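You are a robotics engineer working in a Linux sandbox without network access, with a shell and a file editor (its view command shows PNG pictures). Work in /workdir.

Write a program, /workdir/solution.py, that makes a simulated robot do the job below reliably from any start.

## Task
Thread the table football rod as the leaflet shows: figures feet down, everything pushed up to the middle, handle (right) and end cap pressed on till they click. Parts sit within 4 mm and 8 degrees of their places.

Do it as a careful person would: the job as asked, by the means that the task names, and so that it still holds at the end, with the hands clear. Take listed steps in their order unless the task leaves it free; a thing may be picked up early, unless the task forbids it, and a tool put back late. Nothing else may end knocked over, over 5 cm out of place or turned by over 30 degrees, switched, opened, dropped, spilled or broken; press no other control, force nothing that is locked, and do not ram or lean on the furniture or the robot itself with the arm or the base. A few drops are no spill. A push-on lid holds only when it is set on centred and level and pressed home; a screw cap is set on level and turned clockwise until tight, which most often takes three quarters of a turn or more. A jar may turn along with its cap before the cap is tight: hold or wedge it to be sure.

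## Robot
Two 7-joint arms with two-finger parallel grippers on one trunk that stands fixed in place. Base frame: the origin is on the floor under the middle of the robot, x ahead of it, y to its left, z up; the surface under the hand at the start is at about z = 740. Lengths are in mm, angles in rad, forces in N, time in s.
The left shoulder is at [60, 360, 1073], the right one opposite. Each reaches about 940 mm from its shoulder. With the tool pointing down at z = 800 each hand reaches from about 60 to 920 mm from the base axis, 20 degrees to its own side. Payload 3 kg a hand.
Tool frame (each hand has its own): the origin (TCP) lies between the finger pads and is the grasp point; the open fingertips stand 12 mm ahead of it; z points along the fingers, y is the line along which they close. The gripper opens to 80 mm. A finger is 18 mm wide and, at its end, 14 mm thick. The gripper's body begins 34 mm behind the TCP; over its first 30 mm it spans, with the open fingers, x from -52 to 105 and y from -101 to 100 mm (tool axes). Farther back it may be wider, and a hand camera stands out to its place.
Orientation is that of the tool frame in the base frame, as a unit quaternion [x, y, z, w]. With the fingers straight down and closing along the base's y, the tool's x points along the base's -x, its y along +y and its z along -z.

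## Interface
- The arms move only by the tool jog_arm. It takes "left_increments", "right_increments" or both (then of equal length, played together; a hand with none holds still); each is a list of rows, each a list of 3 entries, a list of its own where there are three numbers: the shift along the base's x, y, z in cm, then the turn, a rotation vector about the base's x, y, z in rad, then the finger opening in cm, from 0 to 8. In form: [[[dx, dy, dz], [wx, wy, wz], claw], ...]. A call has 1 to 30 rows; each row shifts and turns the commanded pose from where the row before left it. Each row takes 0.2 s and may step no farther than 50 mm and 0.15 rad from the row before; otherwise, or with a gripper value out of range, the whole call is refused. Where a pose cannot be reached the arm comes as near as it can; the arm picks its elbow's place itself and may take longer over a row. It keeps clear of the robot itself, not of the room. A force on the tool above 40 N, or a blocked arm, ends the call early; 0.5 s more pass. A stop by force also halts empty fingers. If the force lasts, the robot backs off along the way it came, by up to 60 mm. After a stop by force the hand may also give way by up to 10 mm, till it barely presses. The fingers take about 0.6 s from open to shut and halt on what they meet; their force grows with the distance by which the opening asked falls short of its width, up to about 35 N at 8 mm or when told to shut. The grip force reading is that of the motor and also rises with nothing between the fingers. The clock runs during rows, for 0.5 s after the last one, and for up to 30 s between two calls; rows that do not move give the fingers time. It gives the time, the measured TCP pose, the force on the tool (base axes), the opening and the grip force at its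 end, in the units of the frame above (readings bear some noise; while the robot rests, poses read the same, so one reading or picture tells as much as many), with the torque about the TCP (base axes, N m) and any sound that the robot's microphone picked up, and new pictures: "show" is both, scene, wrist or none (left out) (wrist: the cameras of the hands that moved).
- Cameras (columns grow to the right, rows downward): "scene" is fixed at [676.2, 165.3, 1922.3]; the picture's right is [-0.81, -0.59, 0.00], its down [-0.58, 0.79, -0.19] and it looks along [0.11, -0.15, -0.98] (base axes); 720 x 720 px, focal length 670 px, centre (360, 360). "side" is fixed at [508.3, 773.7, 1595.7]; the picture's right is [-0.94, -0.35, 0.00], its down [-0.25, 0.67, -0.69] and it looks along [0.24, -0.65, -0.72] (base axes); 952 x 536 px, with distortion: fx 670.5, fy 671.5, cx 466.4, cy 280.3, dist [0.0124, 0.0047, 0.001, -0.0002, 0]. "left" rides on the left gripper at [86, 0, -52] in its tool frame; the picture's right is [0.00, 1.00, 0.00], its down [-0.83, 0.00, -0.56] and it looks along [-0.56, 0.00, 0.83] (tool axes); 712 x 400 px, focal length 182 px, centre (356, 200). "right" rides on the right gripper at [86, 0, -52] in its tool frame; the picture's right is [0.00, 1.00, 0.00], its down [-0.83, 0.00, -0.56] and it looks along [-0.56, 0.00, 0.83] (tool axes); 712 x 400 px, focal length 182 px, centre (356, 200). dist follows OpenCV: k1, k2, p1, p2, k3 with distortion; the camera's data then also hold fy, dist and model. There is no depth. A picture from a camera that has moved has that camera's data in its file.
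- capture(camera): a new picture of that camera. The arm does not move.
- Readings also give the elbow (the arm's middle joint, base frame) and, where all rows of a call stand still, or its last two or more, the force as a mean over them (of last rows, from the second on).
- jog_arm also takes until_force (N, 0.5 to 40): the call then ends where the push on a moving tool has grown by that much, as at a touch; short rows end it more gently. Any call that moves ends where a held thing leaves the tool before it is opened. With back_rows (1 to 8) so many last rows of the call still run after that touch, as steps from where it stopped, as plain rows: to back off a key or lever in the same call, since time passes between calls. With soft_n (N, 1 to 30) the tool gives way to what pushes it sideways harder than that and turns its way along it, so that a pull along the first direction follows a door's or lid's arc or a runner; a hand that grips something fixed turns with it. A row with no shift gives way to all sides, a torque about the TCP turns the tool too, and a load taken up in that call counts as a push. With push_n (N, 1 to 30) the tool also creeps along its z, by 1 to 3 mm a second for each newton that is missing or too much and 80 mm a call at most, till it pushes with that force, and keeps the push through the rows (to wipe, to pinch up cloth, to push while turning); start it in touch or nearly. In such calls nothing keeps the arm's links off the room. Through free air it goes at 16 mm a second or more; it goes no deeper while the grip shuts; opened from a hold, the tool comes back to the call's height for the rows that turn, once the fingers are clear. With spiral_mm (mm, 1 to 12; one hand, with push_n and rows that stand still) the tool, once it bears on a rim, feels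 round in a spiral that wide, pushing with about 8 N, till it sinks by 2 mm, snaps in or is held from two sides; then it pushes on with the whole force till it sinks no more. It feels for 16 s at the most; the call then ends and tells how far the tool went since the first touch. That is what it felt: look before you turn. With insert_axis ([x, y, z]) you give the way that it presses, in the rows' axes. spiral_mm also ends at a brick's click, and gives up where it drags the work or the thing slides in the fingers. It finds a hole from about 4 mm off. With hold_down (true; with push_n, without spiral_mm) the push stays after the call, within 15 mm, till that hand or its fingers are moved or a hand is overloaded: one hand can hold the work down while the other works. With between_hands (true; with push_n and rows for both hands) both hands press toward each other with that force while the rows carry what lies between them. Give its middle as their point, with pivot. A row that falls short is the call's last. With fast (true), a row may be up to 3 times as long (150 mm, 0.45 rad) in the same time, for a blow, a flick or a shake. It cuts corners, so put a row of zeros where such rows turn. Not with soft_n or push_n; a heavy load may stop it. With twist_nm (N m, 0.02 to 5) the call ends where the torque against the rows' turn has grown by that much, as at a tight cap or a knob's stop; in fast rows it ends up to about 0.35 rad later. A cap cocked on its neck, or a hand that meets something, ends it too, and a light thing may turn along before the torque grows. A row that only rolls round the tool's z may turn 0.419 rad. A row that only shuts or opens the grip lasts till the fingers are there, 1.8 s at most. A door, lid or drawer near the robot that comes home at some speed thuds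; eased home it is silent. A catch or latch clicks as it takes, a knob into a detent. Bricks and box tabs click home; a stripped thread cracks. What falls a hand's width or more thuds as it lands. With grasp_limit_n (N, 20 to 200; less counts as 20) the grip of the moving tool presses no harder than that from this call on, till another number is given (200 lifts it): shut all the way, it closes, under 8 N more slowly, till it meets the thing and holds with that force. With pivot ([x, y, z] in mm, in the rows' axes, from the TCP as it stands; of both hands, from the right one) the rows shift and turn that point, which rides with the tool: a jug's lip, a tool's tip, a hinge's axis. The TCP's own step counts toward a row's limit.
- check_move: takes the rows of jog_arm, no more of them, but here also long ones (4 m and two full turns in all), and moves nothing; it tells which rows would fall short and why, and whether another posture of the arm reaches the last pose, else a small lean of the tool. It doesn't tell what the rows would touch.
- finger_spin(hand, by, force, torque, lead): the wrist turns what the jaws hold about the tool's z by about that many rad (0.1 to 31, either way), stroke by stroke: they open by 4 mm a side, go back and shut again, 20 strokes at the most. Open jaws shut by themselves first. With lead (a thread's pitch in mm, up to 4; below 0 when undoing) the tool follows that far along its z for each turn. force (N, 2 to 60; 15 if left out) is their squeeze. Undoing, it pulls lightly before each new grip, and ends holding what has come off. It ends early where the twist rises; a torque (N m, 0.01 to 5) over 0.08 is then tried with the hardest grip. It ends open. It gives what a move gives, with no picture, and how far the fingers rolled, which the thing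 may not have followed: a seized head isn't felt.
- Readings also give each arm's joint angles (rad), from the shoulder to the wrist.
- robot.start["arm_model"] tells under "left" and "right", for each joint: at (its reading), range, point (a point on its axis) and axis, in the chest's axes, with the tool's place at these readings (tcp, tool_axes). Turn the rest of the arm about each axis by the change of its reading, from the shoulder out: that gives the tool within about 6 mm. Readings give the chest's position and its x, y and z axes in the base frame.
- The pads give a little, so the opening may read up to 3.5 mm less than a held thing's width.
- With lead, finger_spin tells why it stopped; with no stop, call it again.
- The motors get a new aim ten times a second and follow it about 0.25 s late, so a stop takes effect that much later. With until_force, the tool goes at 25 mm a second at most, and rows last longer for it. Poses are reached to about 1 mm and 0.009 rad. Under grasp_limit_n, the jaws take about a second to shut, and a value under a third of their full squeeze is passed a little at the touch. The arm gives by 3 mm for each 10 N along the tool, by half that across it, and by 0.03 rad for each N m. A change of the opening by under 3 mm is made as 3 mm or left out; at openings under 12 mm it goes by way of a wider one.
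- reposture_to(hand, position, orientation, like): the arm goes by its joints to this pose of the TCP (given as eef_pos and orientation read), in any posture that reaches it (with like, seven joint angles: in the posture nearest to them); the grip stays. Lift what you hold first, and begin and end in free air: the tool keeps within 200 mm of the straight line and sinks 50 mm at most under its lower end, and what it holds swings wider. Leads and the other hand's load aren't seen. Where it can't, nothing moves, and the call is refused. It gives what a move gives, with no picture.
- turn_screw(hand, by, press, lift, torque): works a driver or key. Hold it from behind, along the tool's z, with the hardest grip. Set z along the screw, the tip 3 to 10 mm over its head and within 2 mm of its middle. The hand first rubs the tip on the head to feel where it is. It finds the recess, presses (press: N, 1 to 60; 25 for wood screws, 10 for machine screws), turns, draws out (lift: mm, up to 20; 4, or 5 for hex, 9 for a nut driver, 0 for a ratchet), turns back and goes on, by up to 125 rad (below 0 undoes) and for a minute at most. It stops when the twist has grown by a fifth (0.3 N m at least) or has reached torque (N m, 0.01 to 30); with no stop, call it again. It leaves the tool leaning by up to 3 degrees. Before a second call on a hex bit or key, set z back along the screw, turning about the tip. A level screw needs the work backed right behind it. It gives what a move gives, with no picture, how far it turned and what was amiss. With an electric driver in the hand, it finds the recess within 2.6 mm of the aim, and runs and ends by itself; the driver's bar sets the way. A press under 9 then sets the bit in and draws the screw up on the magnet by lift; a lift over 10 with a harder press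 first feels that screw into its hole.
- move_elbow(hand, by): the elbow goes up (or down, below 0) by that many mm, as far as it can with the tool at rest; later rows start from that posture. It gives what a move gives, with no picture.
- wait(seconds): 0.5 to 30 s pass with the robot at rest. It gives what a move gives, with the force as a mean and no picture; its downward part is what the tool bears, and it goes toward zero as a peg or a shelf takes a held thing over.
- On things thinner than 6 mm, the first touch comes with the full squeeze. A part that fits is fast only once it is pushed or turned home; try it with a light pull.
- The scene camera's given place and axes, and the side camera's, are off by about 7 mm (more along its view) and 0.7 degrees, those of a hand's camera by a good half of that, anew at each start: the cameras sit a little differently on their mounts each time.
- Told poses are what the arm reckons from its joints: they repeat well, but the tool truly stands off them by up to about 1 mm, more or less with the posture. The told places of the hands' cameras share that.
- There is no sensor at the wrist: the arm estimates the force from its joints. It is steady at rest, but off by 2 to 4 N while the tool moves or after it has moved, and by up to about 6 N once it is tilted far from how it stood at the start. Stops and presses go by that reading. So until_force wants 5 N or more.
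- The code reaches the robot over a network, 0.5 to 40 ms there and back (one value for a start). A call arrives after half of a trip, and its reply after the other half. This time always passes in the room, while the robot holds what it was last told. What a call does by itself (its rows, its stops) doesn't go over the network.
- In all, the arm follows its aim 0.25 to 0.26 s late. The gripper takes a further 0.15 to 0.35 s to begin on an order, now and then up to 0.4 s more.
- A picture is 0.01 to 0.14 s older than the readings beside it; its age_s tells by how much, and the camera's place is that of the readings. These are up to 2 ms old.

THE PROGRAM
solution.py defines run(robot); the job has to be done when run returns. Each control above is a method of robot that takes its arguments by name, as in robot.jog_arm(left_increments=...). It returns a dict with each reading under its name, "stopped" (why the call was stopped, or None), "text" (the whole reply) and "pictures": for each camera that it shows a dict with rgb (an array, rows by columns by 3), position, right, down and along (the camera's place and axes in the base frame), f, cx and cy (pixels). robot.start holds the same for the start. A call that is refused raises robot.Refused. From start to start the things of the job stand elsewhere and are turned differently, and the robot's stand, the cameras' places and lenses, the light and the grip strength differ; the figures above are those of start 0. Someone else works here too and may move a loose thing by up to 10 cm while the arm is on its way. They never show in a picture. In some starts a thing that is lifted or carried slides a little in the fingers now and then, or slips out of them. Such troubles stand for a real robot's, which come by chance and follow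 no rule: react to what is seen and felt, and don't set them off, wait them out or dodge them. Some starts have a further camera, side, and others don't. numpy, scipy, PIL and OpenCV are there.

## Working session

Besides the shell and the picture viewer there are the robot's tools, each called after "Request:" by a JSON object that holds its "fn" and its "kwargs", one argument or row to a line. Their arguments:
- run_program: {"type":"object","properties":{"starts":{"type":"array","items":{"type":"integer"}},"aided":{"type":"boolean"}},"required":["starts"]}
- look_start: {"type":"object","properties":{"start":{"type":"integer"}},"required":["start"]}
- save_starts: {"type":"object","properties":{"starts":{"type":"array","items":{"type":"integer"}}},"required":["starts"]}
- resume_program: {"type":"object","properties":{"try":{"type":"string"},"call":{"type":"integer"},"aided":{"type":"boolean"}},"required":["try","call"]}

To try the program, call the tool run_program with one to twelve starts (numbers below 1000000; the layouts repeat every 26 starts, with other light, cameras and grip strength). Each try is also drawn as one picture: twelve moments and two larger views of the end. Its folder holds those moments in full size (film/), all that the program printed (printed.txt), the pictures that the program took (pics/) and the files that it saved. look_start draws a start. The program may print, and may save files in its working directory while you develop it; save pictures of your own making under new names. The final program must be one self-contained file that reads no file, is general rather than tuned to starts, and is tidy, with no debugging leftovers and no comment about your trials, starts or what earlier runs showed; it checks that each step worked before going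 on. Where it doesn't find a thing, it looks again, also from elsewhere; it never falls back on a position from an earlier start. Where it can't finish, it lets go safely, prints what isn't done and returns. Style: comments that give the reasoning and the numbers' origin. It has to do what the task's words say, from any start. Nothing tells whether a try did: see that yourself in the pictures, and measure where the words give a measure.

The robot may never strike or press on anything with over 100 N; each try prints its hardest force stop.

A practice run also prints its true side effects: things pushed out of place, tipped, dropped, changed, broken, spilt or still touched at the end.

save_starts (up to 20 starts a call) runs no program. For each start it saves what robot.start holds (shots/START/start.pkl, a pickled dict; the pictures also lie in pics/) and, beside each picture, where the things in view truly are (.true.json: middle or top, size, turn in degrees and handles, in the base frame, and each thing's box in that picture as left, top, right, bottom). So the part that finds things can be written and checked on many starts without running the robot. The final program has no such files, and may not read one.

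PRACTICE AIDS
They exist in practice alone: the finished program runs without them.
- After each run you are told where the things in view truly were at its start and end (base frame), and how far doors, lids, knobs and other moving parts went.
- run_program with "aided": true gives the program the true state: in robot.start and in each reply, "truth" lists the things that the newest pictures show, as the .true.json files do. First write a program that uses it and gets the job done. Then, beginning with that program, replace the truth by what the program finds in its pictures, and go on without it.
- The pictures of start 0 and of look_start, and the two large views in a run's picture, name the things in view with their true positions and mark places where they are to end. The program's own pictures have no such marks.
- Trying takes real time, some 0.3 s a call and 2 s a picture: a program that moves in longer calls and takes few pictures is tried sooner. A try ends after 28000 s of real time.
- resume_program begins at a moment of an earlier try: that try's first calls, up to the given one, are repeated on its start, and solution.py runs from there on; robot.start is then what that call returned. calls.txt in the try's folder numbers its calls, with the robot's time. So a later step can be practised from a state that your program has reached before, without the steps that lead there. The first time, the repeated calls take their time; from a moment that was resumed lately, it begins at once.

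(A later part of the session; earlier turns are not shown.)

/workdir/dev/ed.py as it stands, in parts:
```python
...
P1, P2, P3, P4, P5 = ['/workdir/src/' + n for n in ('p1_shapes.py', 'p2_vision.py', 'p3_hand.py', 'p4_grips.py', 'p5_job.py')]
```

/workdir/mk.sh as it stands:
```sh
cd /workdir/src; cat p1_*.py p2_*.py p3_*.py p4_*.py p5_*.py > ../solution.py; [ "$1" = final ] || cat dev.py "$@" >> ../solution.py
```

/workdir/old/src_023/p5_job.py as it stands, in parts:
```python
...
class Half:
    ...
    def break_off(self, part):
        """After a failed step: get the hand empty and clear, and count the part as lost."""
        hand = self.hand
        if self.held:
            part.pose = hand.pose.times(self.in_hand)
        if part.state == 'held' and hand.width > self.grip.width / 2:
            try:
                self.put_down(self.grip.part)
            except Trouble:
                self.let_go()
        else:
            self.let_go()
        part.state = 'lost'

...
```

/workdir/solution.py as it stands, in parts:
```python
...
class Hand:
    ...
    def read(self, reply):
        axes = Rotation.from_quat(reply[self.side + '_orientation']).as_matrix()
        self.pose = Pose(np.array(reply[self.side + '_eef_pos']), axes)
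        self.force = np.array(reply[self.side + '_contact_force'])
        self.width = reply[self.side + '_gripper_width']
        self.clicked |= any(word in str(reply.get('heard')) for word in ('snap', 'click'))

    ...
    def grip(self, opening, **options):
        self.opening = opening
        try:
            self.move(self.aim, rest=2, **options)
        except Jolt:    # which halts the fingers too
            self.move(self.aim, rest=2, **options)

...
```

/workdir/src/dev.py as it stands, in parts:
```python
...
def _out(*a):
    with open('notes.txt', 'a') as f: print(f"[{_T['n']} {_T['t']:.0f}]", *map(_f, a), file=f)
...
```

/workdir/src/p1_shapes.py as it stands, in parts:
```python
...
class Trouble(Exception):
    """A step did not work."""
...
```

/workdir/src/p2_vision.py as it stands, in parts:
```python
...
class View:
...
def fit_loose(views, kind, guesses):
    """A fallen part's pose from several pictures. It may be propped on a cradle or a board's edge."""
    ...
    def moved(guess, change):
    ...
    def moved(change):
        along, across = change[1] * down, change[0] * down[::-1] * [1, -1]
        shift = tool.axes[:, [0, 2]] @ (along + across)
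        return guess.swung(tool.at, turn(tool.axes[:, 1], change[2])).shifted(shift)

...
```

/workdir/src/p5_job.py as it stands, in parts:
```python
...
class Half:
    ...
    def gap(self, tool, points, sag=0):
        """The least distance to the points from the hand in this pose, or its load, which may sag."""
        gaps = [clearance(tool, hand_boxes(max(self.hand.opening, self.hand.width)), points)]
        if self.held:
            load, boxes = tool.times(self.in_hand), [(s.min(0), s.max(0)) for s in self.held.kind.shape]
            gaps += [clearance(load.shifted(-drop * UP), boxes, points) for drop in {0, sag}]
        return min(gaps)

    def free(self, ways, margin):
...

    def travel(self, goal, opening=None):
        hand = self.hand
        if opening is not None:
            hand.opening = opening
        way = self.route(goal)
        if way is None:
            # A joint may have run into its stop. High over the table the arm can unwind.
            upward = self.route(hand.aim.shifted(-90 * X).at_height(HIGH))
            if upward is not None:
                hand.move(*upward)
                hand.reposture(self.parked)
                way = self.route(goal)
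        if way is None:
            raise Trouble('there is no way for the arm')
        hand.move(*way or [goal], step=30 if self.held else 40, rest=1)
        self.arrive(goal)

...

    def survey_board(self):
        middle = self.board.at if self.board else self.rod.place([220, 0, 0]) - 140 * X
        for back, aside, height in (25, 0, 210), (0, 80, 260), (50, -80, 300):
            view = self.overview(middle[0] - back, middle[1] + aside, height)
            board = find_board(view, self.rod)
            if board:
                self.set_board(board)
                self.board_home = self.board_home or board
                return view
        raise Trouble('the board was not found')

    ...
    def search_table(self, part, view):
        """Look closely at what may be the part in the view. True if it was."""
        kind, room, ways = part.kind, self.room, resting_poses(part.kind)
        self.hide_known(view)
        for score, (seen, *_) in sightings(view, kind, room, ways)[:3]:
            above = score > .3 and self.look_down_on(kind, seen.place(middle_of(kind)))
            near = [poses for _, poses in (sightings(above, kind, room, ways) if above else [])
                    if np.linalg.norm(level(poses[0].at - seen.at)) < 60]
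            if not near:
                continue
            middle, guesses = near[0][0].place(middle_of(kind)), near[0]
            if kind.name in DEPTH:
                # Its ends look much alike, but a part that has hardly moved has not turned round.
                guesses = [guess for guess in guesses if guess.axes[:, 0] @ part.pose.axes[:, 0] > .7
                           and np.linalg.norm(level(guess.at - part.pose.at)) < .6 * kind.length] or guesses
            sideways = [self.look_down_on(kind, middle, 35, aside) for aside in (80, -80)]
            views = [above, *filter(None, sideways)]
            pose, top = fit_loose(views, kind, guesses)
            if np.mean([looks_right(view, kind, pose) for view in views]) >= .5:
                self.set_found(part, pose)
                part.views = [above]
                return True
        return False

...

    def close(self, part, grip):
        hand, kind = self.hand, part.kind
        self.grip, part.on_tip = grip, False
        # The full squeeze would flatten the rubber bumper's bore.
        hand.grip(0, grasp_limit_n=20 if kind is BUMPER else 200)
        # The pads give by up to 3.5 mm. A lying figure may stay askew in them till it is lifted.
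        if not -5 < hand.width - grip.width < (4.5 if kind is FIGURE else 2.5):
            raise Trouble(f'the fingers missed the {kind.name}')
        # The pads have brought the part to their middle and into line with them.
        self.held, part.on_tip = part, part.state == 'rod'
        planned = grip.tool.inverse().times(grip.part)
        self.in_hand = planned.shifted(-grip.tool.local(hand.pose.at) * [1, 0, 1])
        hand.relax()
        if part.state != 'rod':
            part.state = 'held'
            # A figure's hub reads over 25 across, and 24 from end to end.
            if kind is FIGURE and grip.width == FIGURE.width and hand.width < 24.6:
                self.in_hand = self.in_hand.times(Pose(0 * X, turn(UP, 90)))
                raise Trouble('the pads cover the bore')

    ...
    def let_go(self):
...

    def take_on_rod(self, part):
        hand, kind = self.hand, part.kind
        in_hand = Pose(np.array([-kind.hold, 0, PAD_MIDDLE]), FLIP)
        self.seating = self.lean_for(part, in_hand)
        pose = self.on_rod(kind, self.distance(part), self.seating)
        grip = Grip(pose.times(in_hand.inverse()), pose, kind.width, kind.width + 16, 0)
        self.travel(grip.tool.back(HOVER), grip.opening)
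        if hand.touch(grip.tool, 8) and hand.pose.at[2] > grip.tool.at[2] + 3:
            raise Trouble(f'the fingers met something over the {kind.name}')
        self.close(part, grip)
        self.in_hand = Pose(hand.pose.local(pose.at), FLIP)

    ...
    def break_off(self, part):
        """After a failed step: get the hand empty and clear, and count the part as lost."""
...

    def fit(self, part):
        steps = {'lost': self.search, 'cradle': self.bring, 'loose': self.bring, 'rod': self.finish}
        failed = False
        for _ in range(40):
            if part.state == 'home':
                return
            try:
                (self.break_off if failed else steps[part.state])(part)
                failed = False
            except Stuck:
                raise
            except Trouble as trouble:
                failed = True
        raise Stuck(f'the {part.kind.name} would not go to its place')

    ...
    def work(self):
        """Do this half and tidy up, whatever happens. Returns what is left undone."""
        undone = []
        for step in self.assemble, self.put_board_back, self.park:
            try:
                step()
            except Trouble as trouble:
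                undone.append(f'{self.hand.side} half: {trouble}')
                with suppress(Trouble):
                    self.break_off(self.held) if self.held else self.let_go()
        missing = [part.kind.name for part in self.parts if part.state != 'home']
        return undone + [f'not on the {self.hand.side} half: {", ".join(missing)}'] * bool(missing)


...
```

```bash
cd /workdir; cat src/p1_shapes.py; cat src/dev.py src/dev_inject.py src/dev_skip.py
```

```text
"""Threads the table football rod as the leaflet shows: the right half first, then the left.

Each hand serves its own half. It finds the stand, the rod and its board of parts with its own
camera, draws the board clear of the rod and feels for the rod's tip. Then it takes one part after
the other: look, grip, thread, push home, look again. A part that slips or is not where it was is
searched for and taken as it lies. At the end the figures are set plumb and the board is put back.
Lengths are in mm, forces in N.
"""
import re
from collections import namedtuple
from contextlib import suppress
from itertools import chain, islice

import cv2
import numpy as np
from scipy.ndimage import map_coordinates
from scipy.spatial import ConvexHull
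from scipy.spatial.distance import cdist
from scipy.spatial.transform import Rotation


class Trouble(Exception):
    """A step did not work."""


class Jolt(Trouble):
    """The arm stopped at its force limit, which even a light touch on a hard thing can set off."""


class Stuck(Trouble):
    """Trying again would not help."""


# ---------------------------------------------------------------- geometry

X, Y, UP = SAME = np.eye(3)


def unit(vector):
    return vector / np.linalg.norm(vector)


def level(vector):
    return vector * [1, 1, 0]


def turn(axis, degrees):
    return Rotation.from_rotvec(np.radians(degrees) * np.asarray(axis)).as_matrix()


def turn_between(first, second):
    """The rotation vector (base axes) that takes one set of axes to the other."""
    return Rotation.from_matrix(second @ first.T).as_rotvec()


def degrees_between(first, second):
    return np.degrees(np.linalg.norm(turn_between(first, second)))


def turn_onto(first, second):
    """The least turn that takes one direction to the other."""
    return Rotation.align_vectors([second], [first])[0].as_matrix()


def upright(direction):
    """Axes (as columns) with x level along the direction and z up."""
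    x = unit(level(direction))
    return np.column_stack([x, np.cross(UP, x), UP])


def downward(direction, pitch=0):
    """Tool axes with the fingers down and the camera on the side of the direction.

    A positive pitch lowers the camera's side of the hand.
    """
    return upright(direction) * [1, -1, -1] @ turn(Y, -pitch)


class Pose(namedtuple('Pose', 'at axes')):
    """A frame: its origin, and its axes as columns."""

    def place(self, points):
        return np.asarray(points) @ self.axes.T + self.at

    def local(self, points):
        return (np.asarray(points) - self.at) @ self.axes

    def times(self, inner):
        return Pose(self.place(inner.at), self.axes @ inner.axes)

    def inverse(self):
        return Pose(-self.at @ self.axes, self.axes.T)

    def shifted(self, shift):
        return Pose(self.at + shift, self.axes)

    def slid(self, x, y, degrees, z=0):
        """Moved and turned over the table."""
        return Pose(self.at + [x, y, z], turn(UP, degrees) @ self.axes)

    def swung(self, point, axes):
        """Turned about a point."""
        return Pose(point + axes @ (self.at - point), axes @ self.axes)

    def towards(self, other, share):
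        swing = Rotation.from_rotvec(share * turn_between(self.axes, other.axes)).as_matrix()
        return Pose(self.at + share * (other.at - self.at), swing @ self.axes)

    def near(self, other, distance, degrees):
        return (np.linalg.norm(self.at - other.at) < distance
                and degrees_between(self.axes, other.axes) < degrees)

    def steps_to(self, other, step, turning):
        """The poses on the way to the other, at most step mm and turning degrees apart."""
        count = int(np.ceil(max(np.linalg.norm(other.at - self.at) / step,
                                degrees_between(self.axes, other.axes) / turning, 1)))
        return [self.towards(other, index / count) for index in range(1, count + 1)]

    def at_height(self, height):
        return Pose(level(self.at) + height * UP, self.axes)

    def back(self, distance):
        """A tool drawn back along its fingers."""
        return self.shifted(-distance * self.axes[:, 2])


def climb(score, scales, start=None, rounds=5):
    """Maximise by pattern search. The steps begin at the given scales and halve with each round."""
    steps = np.diag(np.array(scales, float))[np.nonzero(scales)]
    best = np.zeros(len(scales)) if start is None else np.array(start, float)
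    top = score(best)
    for _ in range(rounds):
        for _ in range(15):
            before = best
            for step in [*steps, *-steps, None]:
                trial = 2 * best - before if step is None else best + step
                value = score(trial)
                if value > top:
                    best, top = trial, value
            if best is before:
                break
        steps = steps / 2
    return best, top


def grid(*ranges):
    return np.stack(np.meshgrid(*ranges), -1).reshape(-1, len(ranges))


# ---------------------------------------------------------------- the things of the job
# Sizes are those of the things themselves, measured in pictures and between the fingers.
# A shape is a list of convex solids, each given by its corners.

def lathe(*profile):
    """A solid of revolution about x, from (x, radius) pairs."""
    angles = np.linspace(0, 2 * np.pi, 20, endpoint=False)
    return np.array([(x, r * np.cos(a), r * np.sin(a)) for x, r in profile for a in angles])


def box(xs, ys, zs):
    return grid(xs, ys, zs).astype(float)


def sphere(radius):
    return lathe(*[(radius * np.cos(a), radius * np.sin(a)) for a in np.linspace(.2, np.pi - .2, 7)])


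# A part's frame lies in the middle of its bore, x along the bore and away from the rod's
# middle, z towards a figure's head. "hold" is where along x the pads take it.
Kind = namedtuple('Kind', 'name colour length width hold shape')

HEAD = 22       # middle of a figure's head above its bore
HEAD_WIDTH = 19
FOOT = 72       # a figure's sole below its bore
FIGURE = Kind('figure', 'red', 24, 26, 0, [
    lathe((-12, 13), (12, 13)),
    lathe((-9.5, 3), (-6, 7.5), (0, 9.5), (6, 7.5), (9.5, 3)) + HEAD * UP,
    box((-11, 11), (-10, 10), (-32, 0)),
    box((-8.5, 8.5), (-6, 6), (-60, -32)),
    box((-9.5, 9.5), (-7, 7), (-FOOT, -60))])
# Held near its inner end, the tube goes on far enough to guide itself before the hand has to.
TUBE = Kind('tube', 'black', 116, 21, -35, [lathe((-58, 10.5), (58, 10.5))])
WASHER = Kind('washer', 'white', 5, 31, 0, [lathe((-2.5, 15.5), (2.5, 15.5))])
SPRING = Kind('spring', 'steel', 40, 21, 0, [lathe((-20, 10.5), (20, 10.5))])
BUMPER = Kind('bumper', 'black', 22, 29, 0, [lathe((-11, 14.5), (11, 14.5))])
# The pads barely fit between the bearing's flanges, so they take the outer flange.
BEARING = Kind('bearing', 'yellow', 30, 35, 12, [
    lathe((-15, 17.5), (-10, 17.5)), lathe((-10, 13), (10, 13)), lathe((10, 17.5), (15, 17.5))])
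HANDLE = Kind('handle', 'black', 110, 31, 0, [lathe((-55, 15.5), (45, 16), (55, 11))])
CAP = Kind('cap', 'red', 29, 23.3, 5, [lathe((-14.5, 11.7), (10.5, 11.7), (14.5, 9))])
BORE = 14.8
DEPTH = {'handle': 65, 'cap': 20}     # how far the rod goes into the two closed parts
# The game's ball lies in a dish, which has to be left alone.
BALL = Kind('ball', 'white', 35, 35, 0, [sphere(17.5)])
BALL_HEIGHT = 22
DISH = [lathe((0, 42), (42, 42)) @ turn(Y, 90)]

TABLE = 740
TABLE_HALF = 615    # the table's ends, from the rod's middle
TABLE_EDGE = 262    # its near edge, from the rod
BOARD_TOP = TABLE + 8
# A board's frame lies in its middle, on its top, x along it and away from the rod's middle.
BOARD_HALF = np.array([173.5, 66])
BOARD = [box((-173.5, 173.5), (-66, 66), (-8, 0))]
# The leaflet's order from the middle outward, with each part's cradle: along the board, and
# across it towards the rod. The handle or the cap follows, from the last cradle.
ORDER = [(FIGURE, -150.5, 39), (TUBE, -105.5, -37), (FIGURE, -90.5, 39), (WASHER, -35.5, 39),
         (SPRING, 9.5, -37), (WASHER, 11.5, 39), (BUMPER, 77.5, -37), (BEARING, 139.5, -37)]
LAST_CRADLE = (109.5, 39)


def cradle_shape(kind):
    """What stands up from the board round a part: a socket, a slot or two rails."""
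    if kind is FIGURE:
        return [box((-14, 14), (-12, 12), (0, 12))]
    if kind is WASHER:
        return [box((-6.5, 6.5), (-14, 14), (0, 9))]
    return [box((-kind.length / 2, kind.length / 2), (y - 2, y + 2), (0, 4)) for y in (-12.5, 12.5)]


def middle_of(kind):
    corners = np.vstack(kind.shape)
    return (corners.min(0) + corners.max(0)) / 2


def resting_poses(kind):
    """The ways in which a part comes to rest on a level support, its usual way first."""
    if kind is FIGURE:      # on its feet, on its back, on its side
        return [Pose(FOOT * UP, SAME), Pose(13 * UP, turn(X, 85)), Pose(12 * UP, turn(Y, 90))]
    ends = () if kind.length > 50 else (-90, 90) if kind is CAP else (-90,)
    return [Pose(kind.width / 2 * UP, SAME)] + [Pose(kind.length / 2 * UP, turn(Y, end)) for end in ends]


# The stand's frame lies on the table under the rod's middle, x along the rod.
ROD_HEIGHT = 114.5
ROD_RADIUS = 7
ROD_HALF = 400
COLLAR = 58     # from the middle to the face that the first figure rests on
HALF_ROD = [lathe((COLLAR, ROD_RADIUS), (ROD_HALF, ROD_RADIUS))]
STAND = [box((-50, 50), (-55, 55), (0, 8)), box((-18, 18), (-14, 14), (8, 97)),
         box((-26, 26), (-28, 28), (97, 131))]



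# ======== development logging
import pickle, sys, traceback
np.set_printoptions(precision=1, suppress=True, linewidth=200)
_T = {'t': 0, 'n': 0, 'truth': None}
def _f(x):
    if isinstance(x, Part): return x.kind.name
    if isinstance(x, Pose): return f'{x.at} x{np.round(x.axes[:,0]*100).astype(int)} z{np.round(x.axes[:,2]*100).astype(int)}'
    if isinstance(x, (float, np.floating)): return f'{x:.2f}'
    return str(x)
def _out(*a):
    with open('notes.txt', 'a') as f: print(f"[{_T['n']} {_T['t']:.0f}]", *map(_f, a), file=f)
Half.note = lambda s, *w: _out(s.hand.side[0], *w)
_look = Hand.look
def _look2(s):
    v = _look(s)
    tag = sys._getframe(1).f_code.co_name
    if tag in ('overview',): tag = sys._getframe(2).f_code.co_name
    _T['k'] = _T.get('k', -1) + 1
    with open('log.pkl', 'ab') as f:
        pickle.dump(dict(tag=tag, pic=_T['pic'], p=s.pose.at, R=s.pose.axes, w=s.width, hand=s.side, part=_T.get('part') and _T['part'].kind.name, solids=[x.astype(np.float32) for x in _T['half'].room.solids()] if _T.get('half') else None, boards=[h.board and tuple(h.board) for h in _T['half'].room.halves] if _T.get('half') else None, truth=_T['truth'], pos=v.position, cast=np.median(s.casts, axis=0), n=_T['n']), f)
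    _out('  pic', _T['k'], tag)
    if tag == 'look_down_on' and _T['truth'] and _T.get('part'):
        nm = _T['part'].kind.name
        _out('  TRUTH', [(x['centre'], x['yaw'], x['tilt']) for x in _T['truth'] if nm in x['name'] and np.linalg.norm(np.array(x['centre'][:2]) - v.position[:2]) < 140])
    return v
Hand.look = _look2
class _Spy:
    def __init__(s, r): s.r = r; s.start = r.start; s.Refused = r.Refused
    def __getattr__(s, name):
        def call(**k):
            o = _T['hook'](s.r, k) if name == 'jog_arm' and _T.get('hook') else getattr(s.r, name)(**k)
            _T['n'] += 1; _T['t'] = o.get('time', _T['t'])
            if name == 'capture': _T['pic'] = o['pictures'][k['camera']]; _T['truth'] = o.get('truth')
            st = o.get('stopped')
            if st and 'as much as was asked' not in st or 'heard' in o: _out('  !!', sys._getframe(2).f_code.co_name, sys._getframe(3).f_code.co_name, st and st[:70], o.get('heard'))
            if name == 'jog_arm' and 'out of reach' in o['text']: _out('  SHORT', sys._getframe(2).f_code.co_name, re.search(r'out of reach.*', o['text'])[0][-70:])
            return o
        return call
def _wrap(name):
    f = getattr(Half, name)
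    def g(s, *a, **k):
        try: r = f(s, *a, **k)
        except Trouble as e:
            _out('  TROUBLE in', name, repr(e)[:120]); raise
        _out(s.hand.side[0], name, 'rod', s.rod and s.rod.at, s.rod and np.degrees(np.arctan2(s.rod.axes[0,0], abs(s.rod.axes[1,0]))), 'board', s.board and s.board.at[:2], s.board and np.degrees(np.arctan2(s.board.axes[0,0], abs(s.board.axes[1,0]))))
        return r
    setattr(Half, name, g)
for _n in ('survey_room', 'survey_board', 'feel_rod'): _wrap(_n)
_fit0 = Half.fit
def _fit1(s, part):
    _T['part'] = part; _T['half'] = s
    _fit0(s, part)
Half.fit = _fit1
_run = run
def run(robot):
    _run(_Spy(robot))
# ---- development only: let go of a carried part at a random moment, to practise finding it again
_P, _T0, _T1 = .5, .5, 5.
_close = Half.close
def _close2(s, part, grip):
    first = not hasattr(part, 'injected'); part.injected = True
    _close(s, part, grip)
    if 'rng' not in _T: _T['rng'] = np.random.default_rng(int(abs(s.hand.mount.sum()) * 1000))
    _T['hook'] = None
    if first and _T['rng'].random() < _P:
        left = [int(_T['rng'].uniform(_T0, _T1) / .2)]
        def hook(r, k):
            key = s.hand.side + '_increments'
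            if not s.held or key not in k or k[key][0][2] > 0: _T['hook'] = None; return r.jog_arm(**k)
            rows = k[key]
            if left[0] >= len(rows):
                left[0] -= len(rows) + 2; left[0] = max(left[0], 0); return r.jog_arm(**k)
            _T['hook'] = None; n = left[0]
            rows = rows[:n] + [[a, b, min(8, (s.hand.width + 8) / 10)] for a, b, c in (rows[n:] + [[[0, 0, 0], [0, 0, 0], 0]] * 3)[:3]]
            o = dict(r.jog_arm(**{**k, key: rows[:30]}))
            _out('  DROP', part, 'row', n, o[s.hand.side + '_eef_pos'])
            o[s.hand.side + '_gripper_width'] = 0.; o['stopped'] = 'the held thing left the tool'
            return o
        _T['hook'] = hook
Half.close = _close2
_fit = Half.fit
def _fit2(s, part):
    try: _fit(s, part)
    except Trouble as e:
        _out('  SKIP', part, repr(e)[:100]); print('SKIP', s.hand.side, part.kind.name, e); s.let_go()
        s.overview(720, 80 + s.outward * 330, 260)
        _out('  TRUTH', [(x['centre'], x['yaw'], x['tilt']) for x in _T['truth'] or [] if part.kind.name in x['name']])
        if part.state != 'loose': part.pose = None
        for q in s.parts[s.parts.index(part) + 1:-1]: q.seat -= part.kind.length
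        s.skipped = getattr(s, 'skipped', []) + [part]
Half.fit = _fit2
_sor = Half.set_on_rod
def _sor2(s, part, *a):
    allp = s.parts; s.parts = [p for p in allp if p not in getattr(s, 'skipped', [])]
    try: _sor(s, part, *a)
    finally: s.parts = allp
Half.set_on_rod = _sor2
_plumb = Half.set_plumb
Half.set_plumb = lambda s, part: None if part in getattr(s, 'skipped', []) else _plumb(s, part)
```

```bash
cd /workdir; cat src/p2_vision.py
```

```text
# ---------------------------------------------------------------- seeing

class View:
    """A hand camera's picture, with one map per colour: +1 where it is, -1 where it is not."""

    def __init__(self, picture, position, cast):
        self.position = position
        self.axes = np.array([picture['right'], picture['down'], picture['along']])
        self.focal = picture['f']
        self.middle = np.array([picture['cx'], picture['cy']])
        self.size = np.array(picture['rgb'].shape[1::-1])
        # Log ratios of the channels hardly change with the light. Less the camera's cast they
        # are about (0, 0) for grey, (.37, .31) for the table and (.22, .36) for a board.
        light, warm, yellow = self.split(picture['rgb'])
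        warm, yellow = warm - cast[0], yellow - cast[1]
        self.channels = light, 2 * warm, 2 * yellow
        grey = (.33 - abs(warm) - abs(yellow)) / .15
        maps = {'red': (warm - yellow - .27) / .12,
                'yellow': np.minimum((yellow - warm - .3) / .12, warm / .1 + 1),
                'green': (-warm - .2) / .1}
        wood = (np.max([grey, *maps.values()], axis=0) < -.5).astype(np.float32)
        # A grey thing is black or white by comparison with the wood round it.
        share = cv2.blur(wood, (81, 81))
        shade = light - (cv2.blur(light * wood, (81, 81)) + .01 * light.mean()) / (share + .01)
        rough = np.sqrt(cv2.blur((light - cv2.blur(light, (5, 5))) ** 2, (3, 3)))
        maps['black'] = np.minimum(grey + .5, (.8 - shade) / .3)
        maps['white'] = np.minimum(grey + .5, shade / .2 + .5)
        maps['steel'] = np.minimum(cv2.blur(np.clip(grey, -1, 1), (5, 5)) + .8, rough / .04 - 1.5)
        self.maps = {name: np.clip(values, -1, 1) for name, values in maps.items()}
        # A board is yellower than the table, which is most of the wood in a wide view.
        tan = cv2.GaussianBlur(yellow - 1.2 * warm, (0, 0), .8)
        table = np.percentile(tan[wood > 0], 30) if wood.any() else 0
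        self.maps['board'] = np.clip((tan - table - .12) / .06, -1, 1) * wood

    @staticmethod
    def split(rgb):
        logs = np.log(cv2.GaussianBlur(rgb.astype(np.float32), (0, 0), .6) + 6)
        return logs[..., 1], logs[..., 0] - logs[..., 1], logs[..., 1] - logs[..., 2]

    def project(self, points):
        seen = (points - self.position) @ self.axes.T
        return self.middle + self.focal * seen[..., :2] / np.maximum(seen[..., 2:], 5)

    def on_plane(self, pixels, height):
        """The points at this height that the pixels show."""
        rays = (pixels - self.middle) / self.focal @ self.axes[:2] + self.axes[2]
        return self.position + rays * (height - self.position[2]) / np.minimum(rays[..., 2:], -1e-3)

    def hide(self, solids):
        """Make the picture say nothing about the colour of what lies behind these solids."""
        for solid in solids:
            if ((solid - self.position) @ self.axes[2]).min() > 5:
                outline = cv2.convexHull(np.round(self.project(solid) - .5).astype(np.int32))
                for values in self.maps.values():
                    cv2.fillConvexPoly(values, outline, 0)
                    cv2.polylines(values, [outline], True, 0, 3)

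    @staticmethod
    def sample(image, pixels):
        return map_coordinates(image, [pixels[..., 1] - .5, pixels[..., 0] - .5], order=1)

    def cover(self, shape, pose, colour):
        """The colour's sum over the shape's silhouette, and that silhouette's area in pixels."""
        solids = [self.project(pose.place(solid)) for solid in shape]
        corners = np.vstack(solids)
        low = np.clip(np.floor(corners.min(0)).astype(int), 0, self.size - 1)
        high = np.clip(np.ceil(corners.max(0)).astype(int), low + 1, self.size)
        mask = np.zeros((high - low)[::-1] * 4, np.uint8)      # four times finer than the pixels
        for solid in solids:
            outline = cv2.convexHull(np.round((solid - low) * 64 - 8).astype(np.int32))
            cv2.fillConvexPoly(mask, outline, 255, cv2.LINE_8, 4)
        mask = cv2.resize(mask, tuple(high - low), interpolation=cv2.INTER_AREA) / np.float32(255)
        return (mask * self.maps[colour][low[1]:high[1], low[0]:high[0]]).sum(), mask.sum() + 1e-3

    def outline(self, shape, pose):
        """How sharply the picture changes across the solids' outlines, from 0 to 1."""
        points, normals, lengths = [], [], []
        for solid in shape:
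            corners = cv2.convexHull(self.project(pose.place(solid)).astype(np.float32))[:, 0]
            sides = np.roll(corners, -1, 0) - corners
            length = np.linalg.norm(sides, axis=1) + 1e-6
            count = np.clip(np.ceil(length / 3), 1, 40).astype(int)
            side = np.repeat(np.arange(len(sides)), count)
            share = (np.arange(len(side)) - (np.cumsum(count) - count)[side] + .5) / count[side]
            points.append(corners[side] + share[:, None] * sides[side])
            normals.append((sides[:, ::-1] * [1, -1] / length[:, None])[side])
            lengths.append((length / count)[side])
        points, normals = np.vstack(points), np.vstack(normals)
        pairs = np.stack([points + normals, points - normals])
        inside = ((pairs > 1) & (pairs < self.size - 1)).all(axis=(0, 2))
        step = np.linalg.norm([np.diff(self.sample(c, pairs), axis=0)[0] for c in self.channels], axis=0)
        return np.average(inside * step / (step + .3), weights=np.concatenate(lengths))


def camera_cast(picture):
    """The colour cast, read off the gripper's grey body in the picture's last rows."""
    return [np.median(channel[-8:, 200:-200]) for channel in View.split(picture['rgb'])[1:]]


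def camera_mount(picture, tool, opening):
    """Where the camera truly sits in the tool's frame; its told place is several mm off.

    The dark pads meet the bright fingers along known edges: 9 mm behind the pad's face, from
    z = -3.5 to 12 and x = -9 to 9. The right place is the one that lays these on their picture.
    """
    view = View(picture, np.array(picture['position']), (0, 0))
    share = np.linspace(.12, .88, 12)[:, None]
    edge = np.vstack([[9, 0, 12] - share * [0, 0, 15.5], [9, 0, -3.5] - share * [18, 0, 0]])

    def brightness(errors, depth):
        points = np.vstack([edge + side * (opening / 2 + depth) * Y for side in (-1, 1)])
        return view.sample(view.channels[0], view.project(tool.place(points) - errors[:, None]))

    best = np.zeros(3)
    for reach, step, across in (14, 1, 1), (1.6, .4, .7), (.4, .1, .7):
        # The error is larger along the view, where it also shows less.
        errors = best + grid(*[np.arange(-reach, reach + step / 2, step)] * 3) * [1, 1, 1.7] @ view.axes
        contrast = brightness(errors, 9 + across) - brightness(errors, 9 - across)
        best = errors[np.clip(contrast, -.2, .8).mean(1).argmax()]
    return tool.local(view.position + best)


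def find_stand(view):
    """The stand's pose with x to the left, or None. It is the green thing of the right shape."""
    _, _, stats, middles = cv2.connectedComponentsWithStats((view.maps['green'] > 0).astype(np.uint8))
    best, top = None, .5
    for index in 1 + np.argsort(-stats[1:, cv2.CC_STAT_AREA])[:4]:
        guess = Pose(view.on_plane(middles[index], TABLE + 60) - 60 * UP, upright(Y))
        change, _ = climb(lambda c: view.cover(STAND, guess.slid(*c), 'green')[0], (12, 12, 8))
        total, area = view.cover(STAND, guess.slid(*change), 'green')
        match = total / max(area, stats[index, cv2.CC_STAT_AREA], 500)
        if match > top:
            best, top = guess.slid(*change), match
    return best


def find_rod(view, stand):
    """The rod's frame with x to the left, or None: a sharp, shiny line through the stand's head."""
    shape = HALF_ROD + [-HALF_ROD[0]]
    guess = stand.shifted(ROD_HEIGHT * UP)

    def score(change):
        pose = guess.slid(change[0], 0, change[1])
        total, area = view.cover(shape, pose, 'steel')
        return view.outline(shape, pose) + .2 * total / area

    start = max(grid((-6., 0, 6), np.arange(-25, 25, .7)), key=score)
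    change, top = climb(score, (2, .3), start)
    return guess.slid(change[0], 0, change[1]) if top > .4 else None


def find_board(view, rod):
    """The pose of the board on the rod frame's side of the stand, or None."""
    cell, best, top = 4, None, 0
    steps = np.arange(-400, 400, cell)
    points = np.stack([*np.meshgrid(steps, steps), np.zeros((len(steps),) * 2)], -1)
    middle = level(rod.place([200, 0, 0])) - 100 * X + BOARD_TOP * UP
    inner, outer = [tuple((2 * BOARD_HALF + rim).astype(int) // cell) for rim in (0, 30)]
    for degrees in range(-45, 46, 3):
        frame = Pose(middle, turn(UP, degrees) @ upright(rod.axes[:, 0]))
        places = frame.place(points)
        flat = view.sample(view.maps['board'], view.project(places))
        # Board colour inside and table all round, so that two boards in line are kept apart.
        match = (2 * cv2.boxFilter(flat, -1, inner, normalize=False)
                 - cv2.boxFilter(flat, -1, outer, normalize=False))
        match[rod.local(places)[..., 0] < 40] = 0
        if match.max() > top:
            best, top = Pose(places.reshape(-1, 3)[match.argmax()], frame.axes), match.max()
    if best is None:
        return None
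    change, _ = climb(lambda c: view.cover(BOARD, best.slid(*c), 'board')[0], (3, 3, 1))
    total, area = view.cover(BOARD, best.slid(*change), 'board')
    return best.slid(*change) if total > .35 * area else None


def edges(view, kind, pose):
    """A part's shape with the circles of the end face that the camera sees."""
    side = np.sign(pose.local(view.position)[0])
    if kind is BALL or (kind.name in DEPTH and side > 0):
        return kind.shape
    face = side * kind.length / 2
    return kind.shape + [lathe((face, BORE / 2)), lathe((face, kind.width / 2))]


def looks_right(view, kind, pose):
    """Whether the picture shows the part in this pose.

    Where a part is, its outline's sharpness is about .6 and its colour's share about .8; bare
    wood gives .2 and -1. A washer has less colour, for its bore and for the shade on its face.
    """
    total, area = view.cover(kind.shape, pose, kind.colour)
    return view.outline(kind.shape, pose) > .4 and total / area > (-.2 if kind is WASHER else .25)


def likeness(view, kind, pose, area):
    """How well the picture shows the part in this pose, where it should fill that many pixels."""
    total, own = view.cover(kind.shape, pose, kind.colour)
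    score = total / max(area, own) + view.outline(kind.shape, pose)
    # The bore's rim counts as far as it faces the camera. It tells which way a part is turned.
    facing = unit(pose.local(view.position))[0]
    if kind is not BALL and (facing < 0 or kind.name not in DEPTH):
        rim = lathe((np.sign(facing) * kind.length / 2, BORE / 2))
        score += .6 * abs(facing) * (view.outline([rim], pose) - .3)
    return score


def fit_resting(views, kind, guess, scales):
    """Slide a part over its support till it lies on its pictures. Scales: x, y and degrees."""
    areas = [view.cover(kind.shape, guess, kind.colour)[1] for view in views]

    def score(change):
        pose = guess.slid(*change)
        return sum(view.cover(kind.shape, pose, kind.colour)[0] / area + view.outline(kind.shape, pose)
                   for view, area in zip(views, areas))

    return guess.slid(*climb(score, scales)[0])


def sightings(view, kind, room, ways):
    """Patches of the part's colour, the likeliest first: (score, poses that would explain it)."""
    pixels = np.stack(np.meshgrid(*map(np.arange, view.size)), -1) + .5
    mask = (cv2.blur(view.maps[kind.colour], (3, 3)) > 0) & room.on_table(view.on_plane(pixels, TABLE + 10))
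    mask = cv2.morphologyEx(mask.astype(np.uint8), cv2.MORPH_CLOSE, np.ones((3, 3)))
    _, _, stats, middles = cv2.connectedComponentsWithStats(mask)
    middle, found = middle_of(kind), []
    for index in 1 + np.argsort(-stats[1:, cv2.CC_STAT_AREA])[:8]:
        size, options = stats[index, cv2.CC_STAT_AREA], []
        for way in ways:
            rise = way.place(middle)[2]
            support = room.support(view.on_plane(middles[index], TABLE + 4 + rise))
            point = view.on_plane(middles[index], support + rise)
            start = Pose(point - way.axes @ middle, way.axes)
            area = view.cover(kind.shape, start, kind.colour)[1]
            if not .15 < size / area < 8:
                continue

            def score(pose):
                return likeness(view, kind, pose, size)

            # Ends that differ still look much alike, and so do a standing figure's front and side.
            twins = (0, 180) if kind.name in DEPTH or kind is FIGURE else (0,)
            if kind is FIGURE and way.axes[2, 2] > .9:
                twins = (0, 90)
            best = max((start.swung(point, turn(UP, yaw)) for yaw in range(0, 180, 15)), key=score)
            for yaw in twins:
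                guess = best.swung(point, turn(UP, yaw))
                change, top = climb(lambda c: score(guess.slid(*c)), (4, 4, 8), rounds=4)
                options.append((top, guess.slid(*change)))
        if options:
            options.sort(key=lambda option: -option[0])
            found.append((options[0][0], [pose for _, pose in options]))
    return sorted(found, key=lambda sighting: -sighting[0])


def fit_loose(views, kind, guesses):
    """A fallen part's pose from several pictures. It may be propped on a cradle or a board's edge."""
    areas = [np.median([view.cover(kind.shape, guess, kind.colour)[1] for guess in guesses])
             for view in views]
    corners = np.vstack(kind.shape)

    def moved(guess, change):
        middle, along = guess.place(middle_of(kind)), min(guess.axes.T[[0, 2]], key=lambda axis: abs(axis[2]))
        tilt = Rotation.from_rotvec(upright(along)[:, :2] @ np.radians(change[4:])).as_matrix()
        pose = guess.swung(middle, turn(UP, change[3]) @ tilt)
        # A tilt keeps the lowest point on the support, and a rise keeps the place in the first picture.
        rise = change[2] + guess.place(corners)[:, 2].min() - pose.place(corners)[:, 2].min()
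        sight = views[0].position - middle
        return pose.shifted(level(change[:3]) + rise * sight / sight[2])

    def fit(guess, start, scale, rounds):
        def score(change):
            # Lying flat is likelier, so a tilt or a rise has to show clearly.
            doubt = .004 * abs(change[2]) + .002 * np.linalg.norm(change[4:])
            pose = moved(guess, change)
            return np.mean([likeness(view, kind, pose, area) for view, area in zip(views, areas)]) - doubt
        return *climb(score, scale * np.array([1, 1, 1, 3, 4, 4]), start, rounds), guess

    starts = [(0, 0, 0, 0, *tilt) for tilt in ((0, 0), (0, 18), (0, -18), (30, 0), (-30, 0))]
    rough = sorted((fit(guess, start, 4, 2) for guess in guesses for start in starts), key=lambda r: -r[1])
    change, top, guess = max((fit(guess, change, 2, 3) for change, _, guess in rough[:3]), key=lambda r: r[1])
    return moved(guess, change), top


def fit_held_figure(view, tool, guess):
    """A held figure's pose. It can only have moved in the pads' plane: two shifts and a turn."""
    shape = edges(view, FIGURE, guess)
    down = unit(tool.axes[2, [0, 2]]) * -1

    def moved(change):
        along, across = change[1] * down, change[0] * down[::-1] * [1, -1]
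        shift = tool.axes[:, [0, 2]] @ (along + across)
        return guess.swung(tool.at, turn(tool.axes[:, 1], change[2])).shifted(shift)

    area = view.cover(FIGURE.shape, guess, 'red')[1]

    def colour(change):
        return view.cover(FIGURE.shape, moved(change), 'red')[0] / area

    def outline(change):
        # Small moves are likelier, which settles what a single view leaves open.
        return view.outline(shape, moved(change)) - .01 * np.linalg.norm(change / [2, 8, 4])

    # The colour finds it from afar. Shade takes the colour away, so the outline has the last word.
    starts = sorted(grid((-8., 0, 8), np.arange(-4, 37, 4), np.arange(-30, 31, 10)), key=colour)[-3:]
    starts = [climb(lambda c: colour(c) + outline(c), (2, 2, 4), start)[0] for start in starts]
    changes = [climb(outline, (1, 1, 2), start)[0] for start in [np.zeros(3), *starts]]
    return moved(max(changes, key=lambda c: outline(c) + .2 * colour(c)))
```

```bash
cd /workdir; cp -r src old/src_043; cat dev/ed.py; python3 - <<'EOF'
p='/workdir/src/p5_job.py'
s=open(p).read()
def sub(a,b):
    global s
    assert s.count(a)==1,(a,s.count(a))
    s=s.replace(a,b)
sub("""            except Trouble as trouble:
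                failed = True""","""            except Trouble:
                failed = True""")
sub("""                    self.break_off(self.held) if self.held else self.let_go()
""","""                    if self.held:
                        self.break_off(self.held)
                    else:
                        self.let_go()
""")
sub("""    def fit(self, part):
""","""    def fit(self, part):
        \"\"\"Do the step that the part's state calls for, until it is home.\"\"\"
""")
sub("""    def travel(self, goal, opening=None):
""","""    def travel(self, goal, opening=None):
        \"\"\"Go to the pose through free air.\"\"\"
""")
sub("""    def survey_board(self):
""","""    def survey_board(self):
        \"\"\"Find the board anew, from one of three places. Returns the view that shows it.\"\"\"
""")
sub("""    def close(self, part, grip):
""","""    def close(self, part, grip):
        \"\"\"Shut the fingers, and check by their opening that they have the part.\"\"\"
""")
sub("""    def take_on_rod(self, part):
""","""    def take_on_rod(self, part):
        \"\"\"Take a part that hangs on the rod with the usual grip.\"\"\"
""")
open(p,'w').write(s)
EOF
sh mk.sh final; python3 - <<'EOF'
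import ast,re,collections
src=open('/workdir/solution.py').read()
t=ast.parse(src)
names=collections.Counter(re.findall(r'[A-Za-z_]\w*',src))
for n in ast.walk(t):
    if isinstance(n,(ast.FunctionDef,ast.ClassDef)) and names[n.name]<2 and not n.name.startswith('__'): print('unused def',n.name)
    if isinstance(n,ast.FunctionDef):
        st={x.id for x in ast.walk(n) if isinstance(x,ast.Name) and isinstance(x.ctx,ast.Store)}|{a.arg for a in n.args.args}
        ld={x.id for x in ast.walk(n) if isinstance(x,ast.Name) and isinstance(x.ctx,ast.Load)}
        u=st-ld-{'_','self'}
        if u: print(n.name,'unused',u)
for n in t.body:
    if isinstance(n,ast.Assign):
        for x in ast.walk(n):
            if isinstance(x,ast.Name) and isinstance(x.ctx,ast.Store) and names[x.id]<2: print('unused const',x.id)
    if isinstance(n,(ast.Import,ast.ImportFrom)):
        for a in n.names:
            if names[a.asname or a.name]<2: print('unused import',a.name)
print(len(src.splitlines()), max(map(len,src.splitlines())))
# undefined names
import builtins, symtable
g=set(dir(builtins))
tab=symtable.symtable(src,'s','exec')
g|={s.get_name() for s in tab.get_symbols() if s.is_assigned() or s.is_imported() or s.is_namespace()}
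def walk(tb):
    for s in tb.get_symbols():
        if s.is_global() and s.is_referenced() and s.get_name() not in g: print('undefined',tb.get_name(),s.get_name())
    for c in tb.get_children(): walk(c)
walk(tab)
attrs=set(re.findall(r'(?:self|hand|room|part|view)\.(\w+)',src))
defined=set(re.findall(r'def (\w+)',src))|{x.attr for x in ast.walk(t) if isinstance(x,ast.Attribute) and isinstance(x.ctx,ast.Store)}
print('attrs not defined',attrs-defined)
EOF
cat dev/mock.py | head -50
```

```text
def sub(path, old, new, count=1):
    s = open(path).read()
    assert s.count(old) >= 1, (path, old[:60])
    assert count != 1 or s.count(old) == 1, ('many', old[:60])
    open(path, 'w').write(s.replace(old, new))
def between(path, a, b, new):
    s = open(path).read(); i = s.index(a); j = s.index(b, i) if b else len(s)
    open(path, 'w').write(s[:i] + new + s[j:])
P1, P2, P3, P4, P5 = ['/workdir/src/' + n for n in ('p1_shapes.py', 'p2_vision.py', 'p3_hand.py', 'p4_grips.py', 'p5_job.py')]
search_table unused {'top'}
1743 110
attrs not defined {'at'}
import sys,time;sys.path.insert(0,'/workdir')
import kin,pickle,numpy as np
np.set_printoptions(precision=1,suppress=True,linewidth=220)
for f in('p1_shapes','p2_vision','p3_hand','p4_grips','p5_job'): exec(open(f'/workdir/src/{f}.py').read())
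class Rb: start=kin.d
_c={}
def reaches(s,*way,slack=0):
    s.calls=getattr(s,'calls',0)+1
    q=None;prev=s.aim
    for p in way:
        key=(s.side,tuple(np.round(p.at)),tuple(np.round(p.axes.ravel(),2)))
        if key not in _c:
            n=int(degrees_between(prev.axes,p.axes)/50)+1
            for k in range(1,n+1):
                m=prev.towards(p,k/n); q,e,a=kin.ik(s.side,m.at,m.axes,q)
            _c[key]=(q,e<1.5 and a<.01)
        q,ok=_c[key];prev=p
        if not ok: return False
    return True
Hand.reaches=reaches
def world():
    room=Room();R,L=Half(Rb,room,'right',-1,HANDLE),Half(Rb,room,'left',1,CAP)
    room.rod=Pose(np.array([820,80,854.5]),upright(Y));room.stand=room.rod.at_height(TABLE)
    for h,y in (R,-130),(L,360):
        h.rod=Pose(room.rod.at,upright(h.outward*Y));h.set_board(Pose(np.array([646,y,748.]),h.rod.axes))
    room.dish=Pose(np.array([690,-420,740.]),SAME)
    return room,R,L
def upto(h,k):
    for i,p in enumerate(h.parts):
        p.state='cradle';p.pose=h.board.times(p.cradle)
        if i<k: p.state='home';p.pose=h.on_rod(p.kind,p.seat)
if __name__=='__main__':
    room,R,L=world();rng=np.random.default_rng(int(sys.argv[1]))
    for n in range(int(sys.argv[2])):
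        h=(R,L)[n%2];k=rng.integers(9);upto(R,9);upto(L,0);upto(h,k);part=h.parts[k];ways=resting_poses(part.kind)
        while 1:
            m=rng.integers(len(ways))
            if part.kind is FIGURE and m==0 or part.kind is WASHER and m==0: continue
            p=h.rod.place([rng.uniform(200,540),h.outward*rng.uniform(-50,220),0]);yaw=rng.uniform(-180,180) if rng.random()<.5 else rng.normal(90,10)
            pose=Pose(p,turn(UP,yaw)@ways[m].axes).at_height(room.support(p)+ways[m].at[2])
            if cdist(pose.place(part.cloud),(lambda P:P[(np.linalg.norm(P-pose.at,axis=1)<120)&(abs(P[:,2]-748)>.1)])(room.obstacles(part))).min(initial=99)>3 and len({room.support(c) for c in pose.place(part.cloud)})==1: break
        part.state='loose';part.pose=pose;t=time.time();h.hand.calls=0
        try:
            g,s,pl=h.plan(part);r=f'head {heading(g.tool.axes):.0f} pitch {np.degrees(np.arcsin(-g.tool.axes[2,0])):.0f} w {g.width} op {g.opening:.0f} dz {g.tool.at[2]-pose.at[2]:.1f} '+(f'place {pl.at}' if pl else f'direct {(h.first_stage(part.kind,g.tool.inverse().times(g.part),s)[0].axes[:,2])}')
        except Stuck: r='STUCK'
        print(h.hand.side[0],k,part.kind.name,'mode',m,'at',h.rod.local(pose.at)[:2]*[1,h.outward],f'yaw {yaw:.0f}',r,f'{time.time()-t:.1f}s {h.hand.calls}',flush=True)
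```

```bash
cd /workdir; python3 - <<'EOF'
exec(open('dev/ed.py').read())
sub(P5,"pose, top = fit_loose(views, kind, guesses)","pose = fit_loose(views, kind, guesses)")
sub(P2,"""    change, top, guess = max((fit(guess, change, 2, 3) for change, _, guess in rough[:3]), key=lambda r: r[1])
    return moved(guess, change), top""","""    change, _, guess = max((fit(guess, change, 2, 3) for change, _, guess in rough[:3]), key=lambda r: r[1])
    return moved(guess, change)""")
sub('src/dev.py',"Half.note = lambda s, *w: _out(s.hand.side[0], *w)\n","""def _tinit(s, *a): _out('  TROUBLE', type(s).__name__, sys._getframe(1).f_code.co_name, str(a[0])[:90])
Trouble.__init__ = _tinit
def _trace(name):
    f = getattr(Half, name)
    def g(s, *a, **k):
        _out(s.hand.side[0], name, *[x for x in a if isinstance(x, (Part, Pose))], *[x.state for x in a if isinstance(x, Part)])
        return f(s, *a, **k)
    setattr(Half, name, g)
for _n in ('search', 'bring', 'finish', 'break_off', 'set_plumb', 'put_down', 'set_found', 'leave_on_tip', 'drag_board', 'put_board_back'): _trace(_n)
""")
EOF
grep -n "fit_loose" src/*.py; sh mk.sh dev_skip.py dev_inject.py; python3 -c "import solution"; timeout 200 python3 dev/mock.py 1 6; cat dev/drops.py | head -20; cat dev/show.sh
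```

```text
src/p2_vision.py:256:def fit_loose(views, kind, guesses):
src/p5_job.py:334:            pose = fit_loose(views, kind, guesses)
r 4 spring mode 1 at [523.2 -11.1] yaw 99 head -105 pitch -12 w 21 op 37 dz 19.8 direct [-0.   1.  -0.2] 5.3s 29
l 7 bearing mode 0 at [481.4  60.5] yaw 93 head 87 pitch -0 w 35 op 51 dz 4.5 direct [ 0.  0. -1.] 0.4s 4
r 7 bearing mode 1 at [383.  39.] yaw 85 head 75 pitch -40 w 35 op 51 dz 15.4 direct [-0.   0.8 -0.6] 1.1s 4
l 1 tube mode 0 at [245.6  58.8] yaw -86 STUCK 10.6s 0
r 4 spring mode 0 at [295.3  81. ] yaw 63 head -23 pitch -0 w 21 op 59 dz 4.5 direct [ 0.  0. -1.] 0.8s 4
l 6 bumper mode 0 at [384.   24.8] yaw 169 STUCK 1.1s 0
import sys,glob,re,numpy as np
for run in sorted(glob.glob(f'/workdir/runs/{sys.argv[1]}*')):
    N=open(run+'/notes.txt').read().split('\n');ep=None;E=[]
    for l in N:
        m=re.match(r'\[(\d+) (\d+)\]\s+(.*)',l)
        if not m: continue
        n,t,s=m.groups()
        d=re.match(r'DROP (\w+) row \d+ \[(.*)\]',s);r=re.match(r'(\w) TROUBLE (\w+) (.*)',s)
        if (d or r) and ep is None: ep=dict(n=n,part=(d.group(1) if d else r.group(2)),at=np.round([float(x) for x in re.findall(r'-?[\d.]+',d.group(2))]).astype(int) if d else 'real',tr=[],land=None,plans=0)
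        if ep is None: continue
        if r: ep['tr'].append(re.sub(r"Trouble\(|'|the |stopped in row \d+ \(\w+ hand\): ",'',r.group(3))[:14])
        if ' plan ' in s: ep['plans']+=1
        c=re.match(r'\w close \w+ \[(.*?)\] x\[(.*?)\] z\[(.*?)\] (\S+) \[(.*)\]',s)
        if c and ep['land'] is None and c.group(5).count('True')*2>=c.group(5).count(',')+1: ep['land']=(np.round([float(x) for x in c.group(1).split()]).astype(int).tolist(),int(c.group(2).split()[2]))
        if re.match(r'\w (home|press) ',s) or (re.match(r'\w seen figure',s) and float(s.split()[-1])>.45 and float(s.split()[3])<160) or s.startswith('SKIP'):
            ep['out']='OK' if not s.startswith('SKIP') else 'FAIL '+s.split("'")[1][-14:];ep['m']=n;E.append(ep);ep=None
    for e in E:
        if len(sys.argv)>2 and not eval(sys.argv[2]): continue
        tr=e['tr'][1:];from collections import Counter
        print(run[-3:],f"{e['n']}-{e['m']}",e['part'],str(e['at']).replace('  ',' '),'->',e['land'],e['out'],e['plans'] or '',dict(Counter(tr)) or '')
show () 
{ 
    echo "== $1";
    awk -v a=$2 -v b=$3 '{n=substr($1,2)+0} n>=a && n<=b' runs/*_start$1/notes.txt | grep -v "survey_board rod\| pic \|sighting\|!!" | awk '/TRUTH/{if($0 ~ /\[\]/) next; t=$0; sub(/.*TRUTH/,"",t); if(t==last) next; last=t} {print}' | sed 's/ \+/ /g; s/np.True_/T/g; s/np.False_/F/g; s/^\[\([0-9]*\) [0-9]*\] [rl]/\1/; s/\.0\([],]\)/\1/g' | cut -c1-${4:-140} | head -${5:-12}
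}
```

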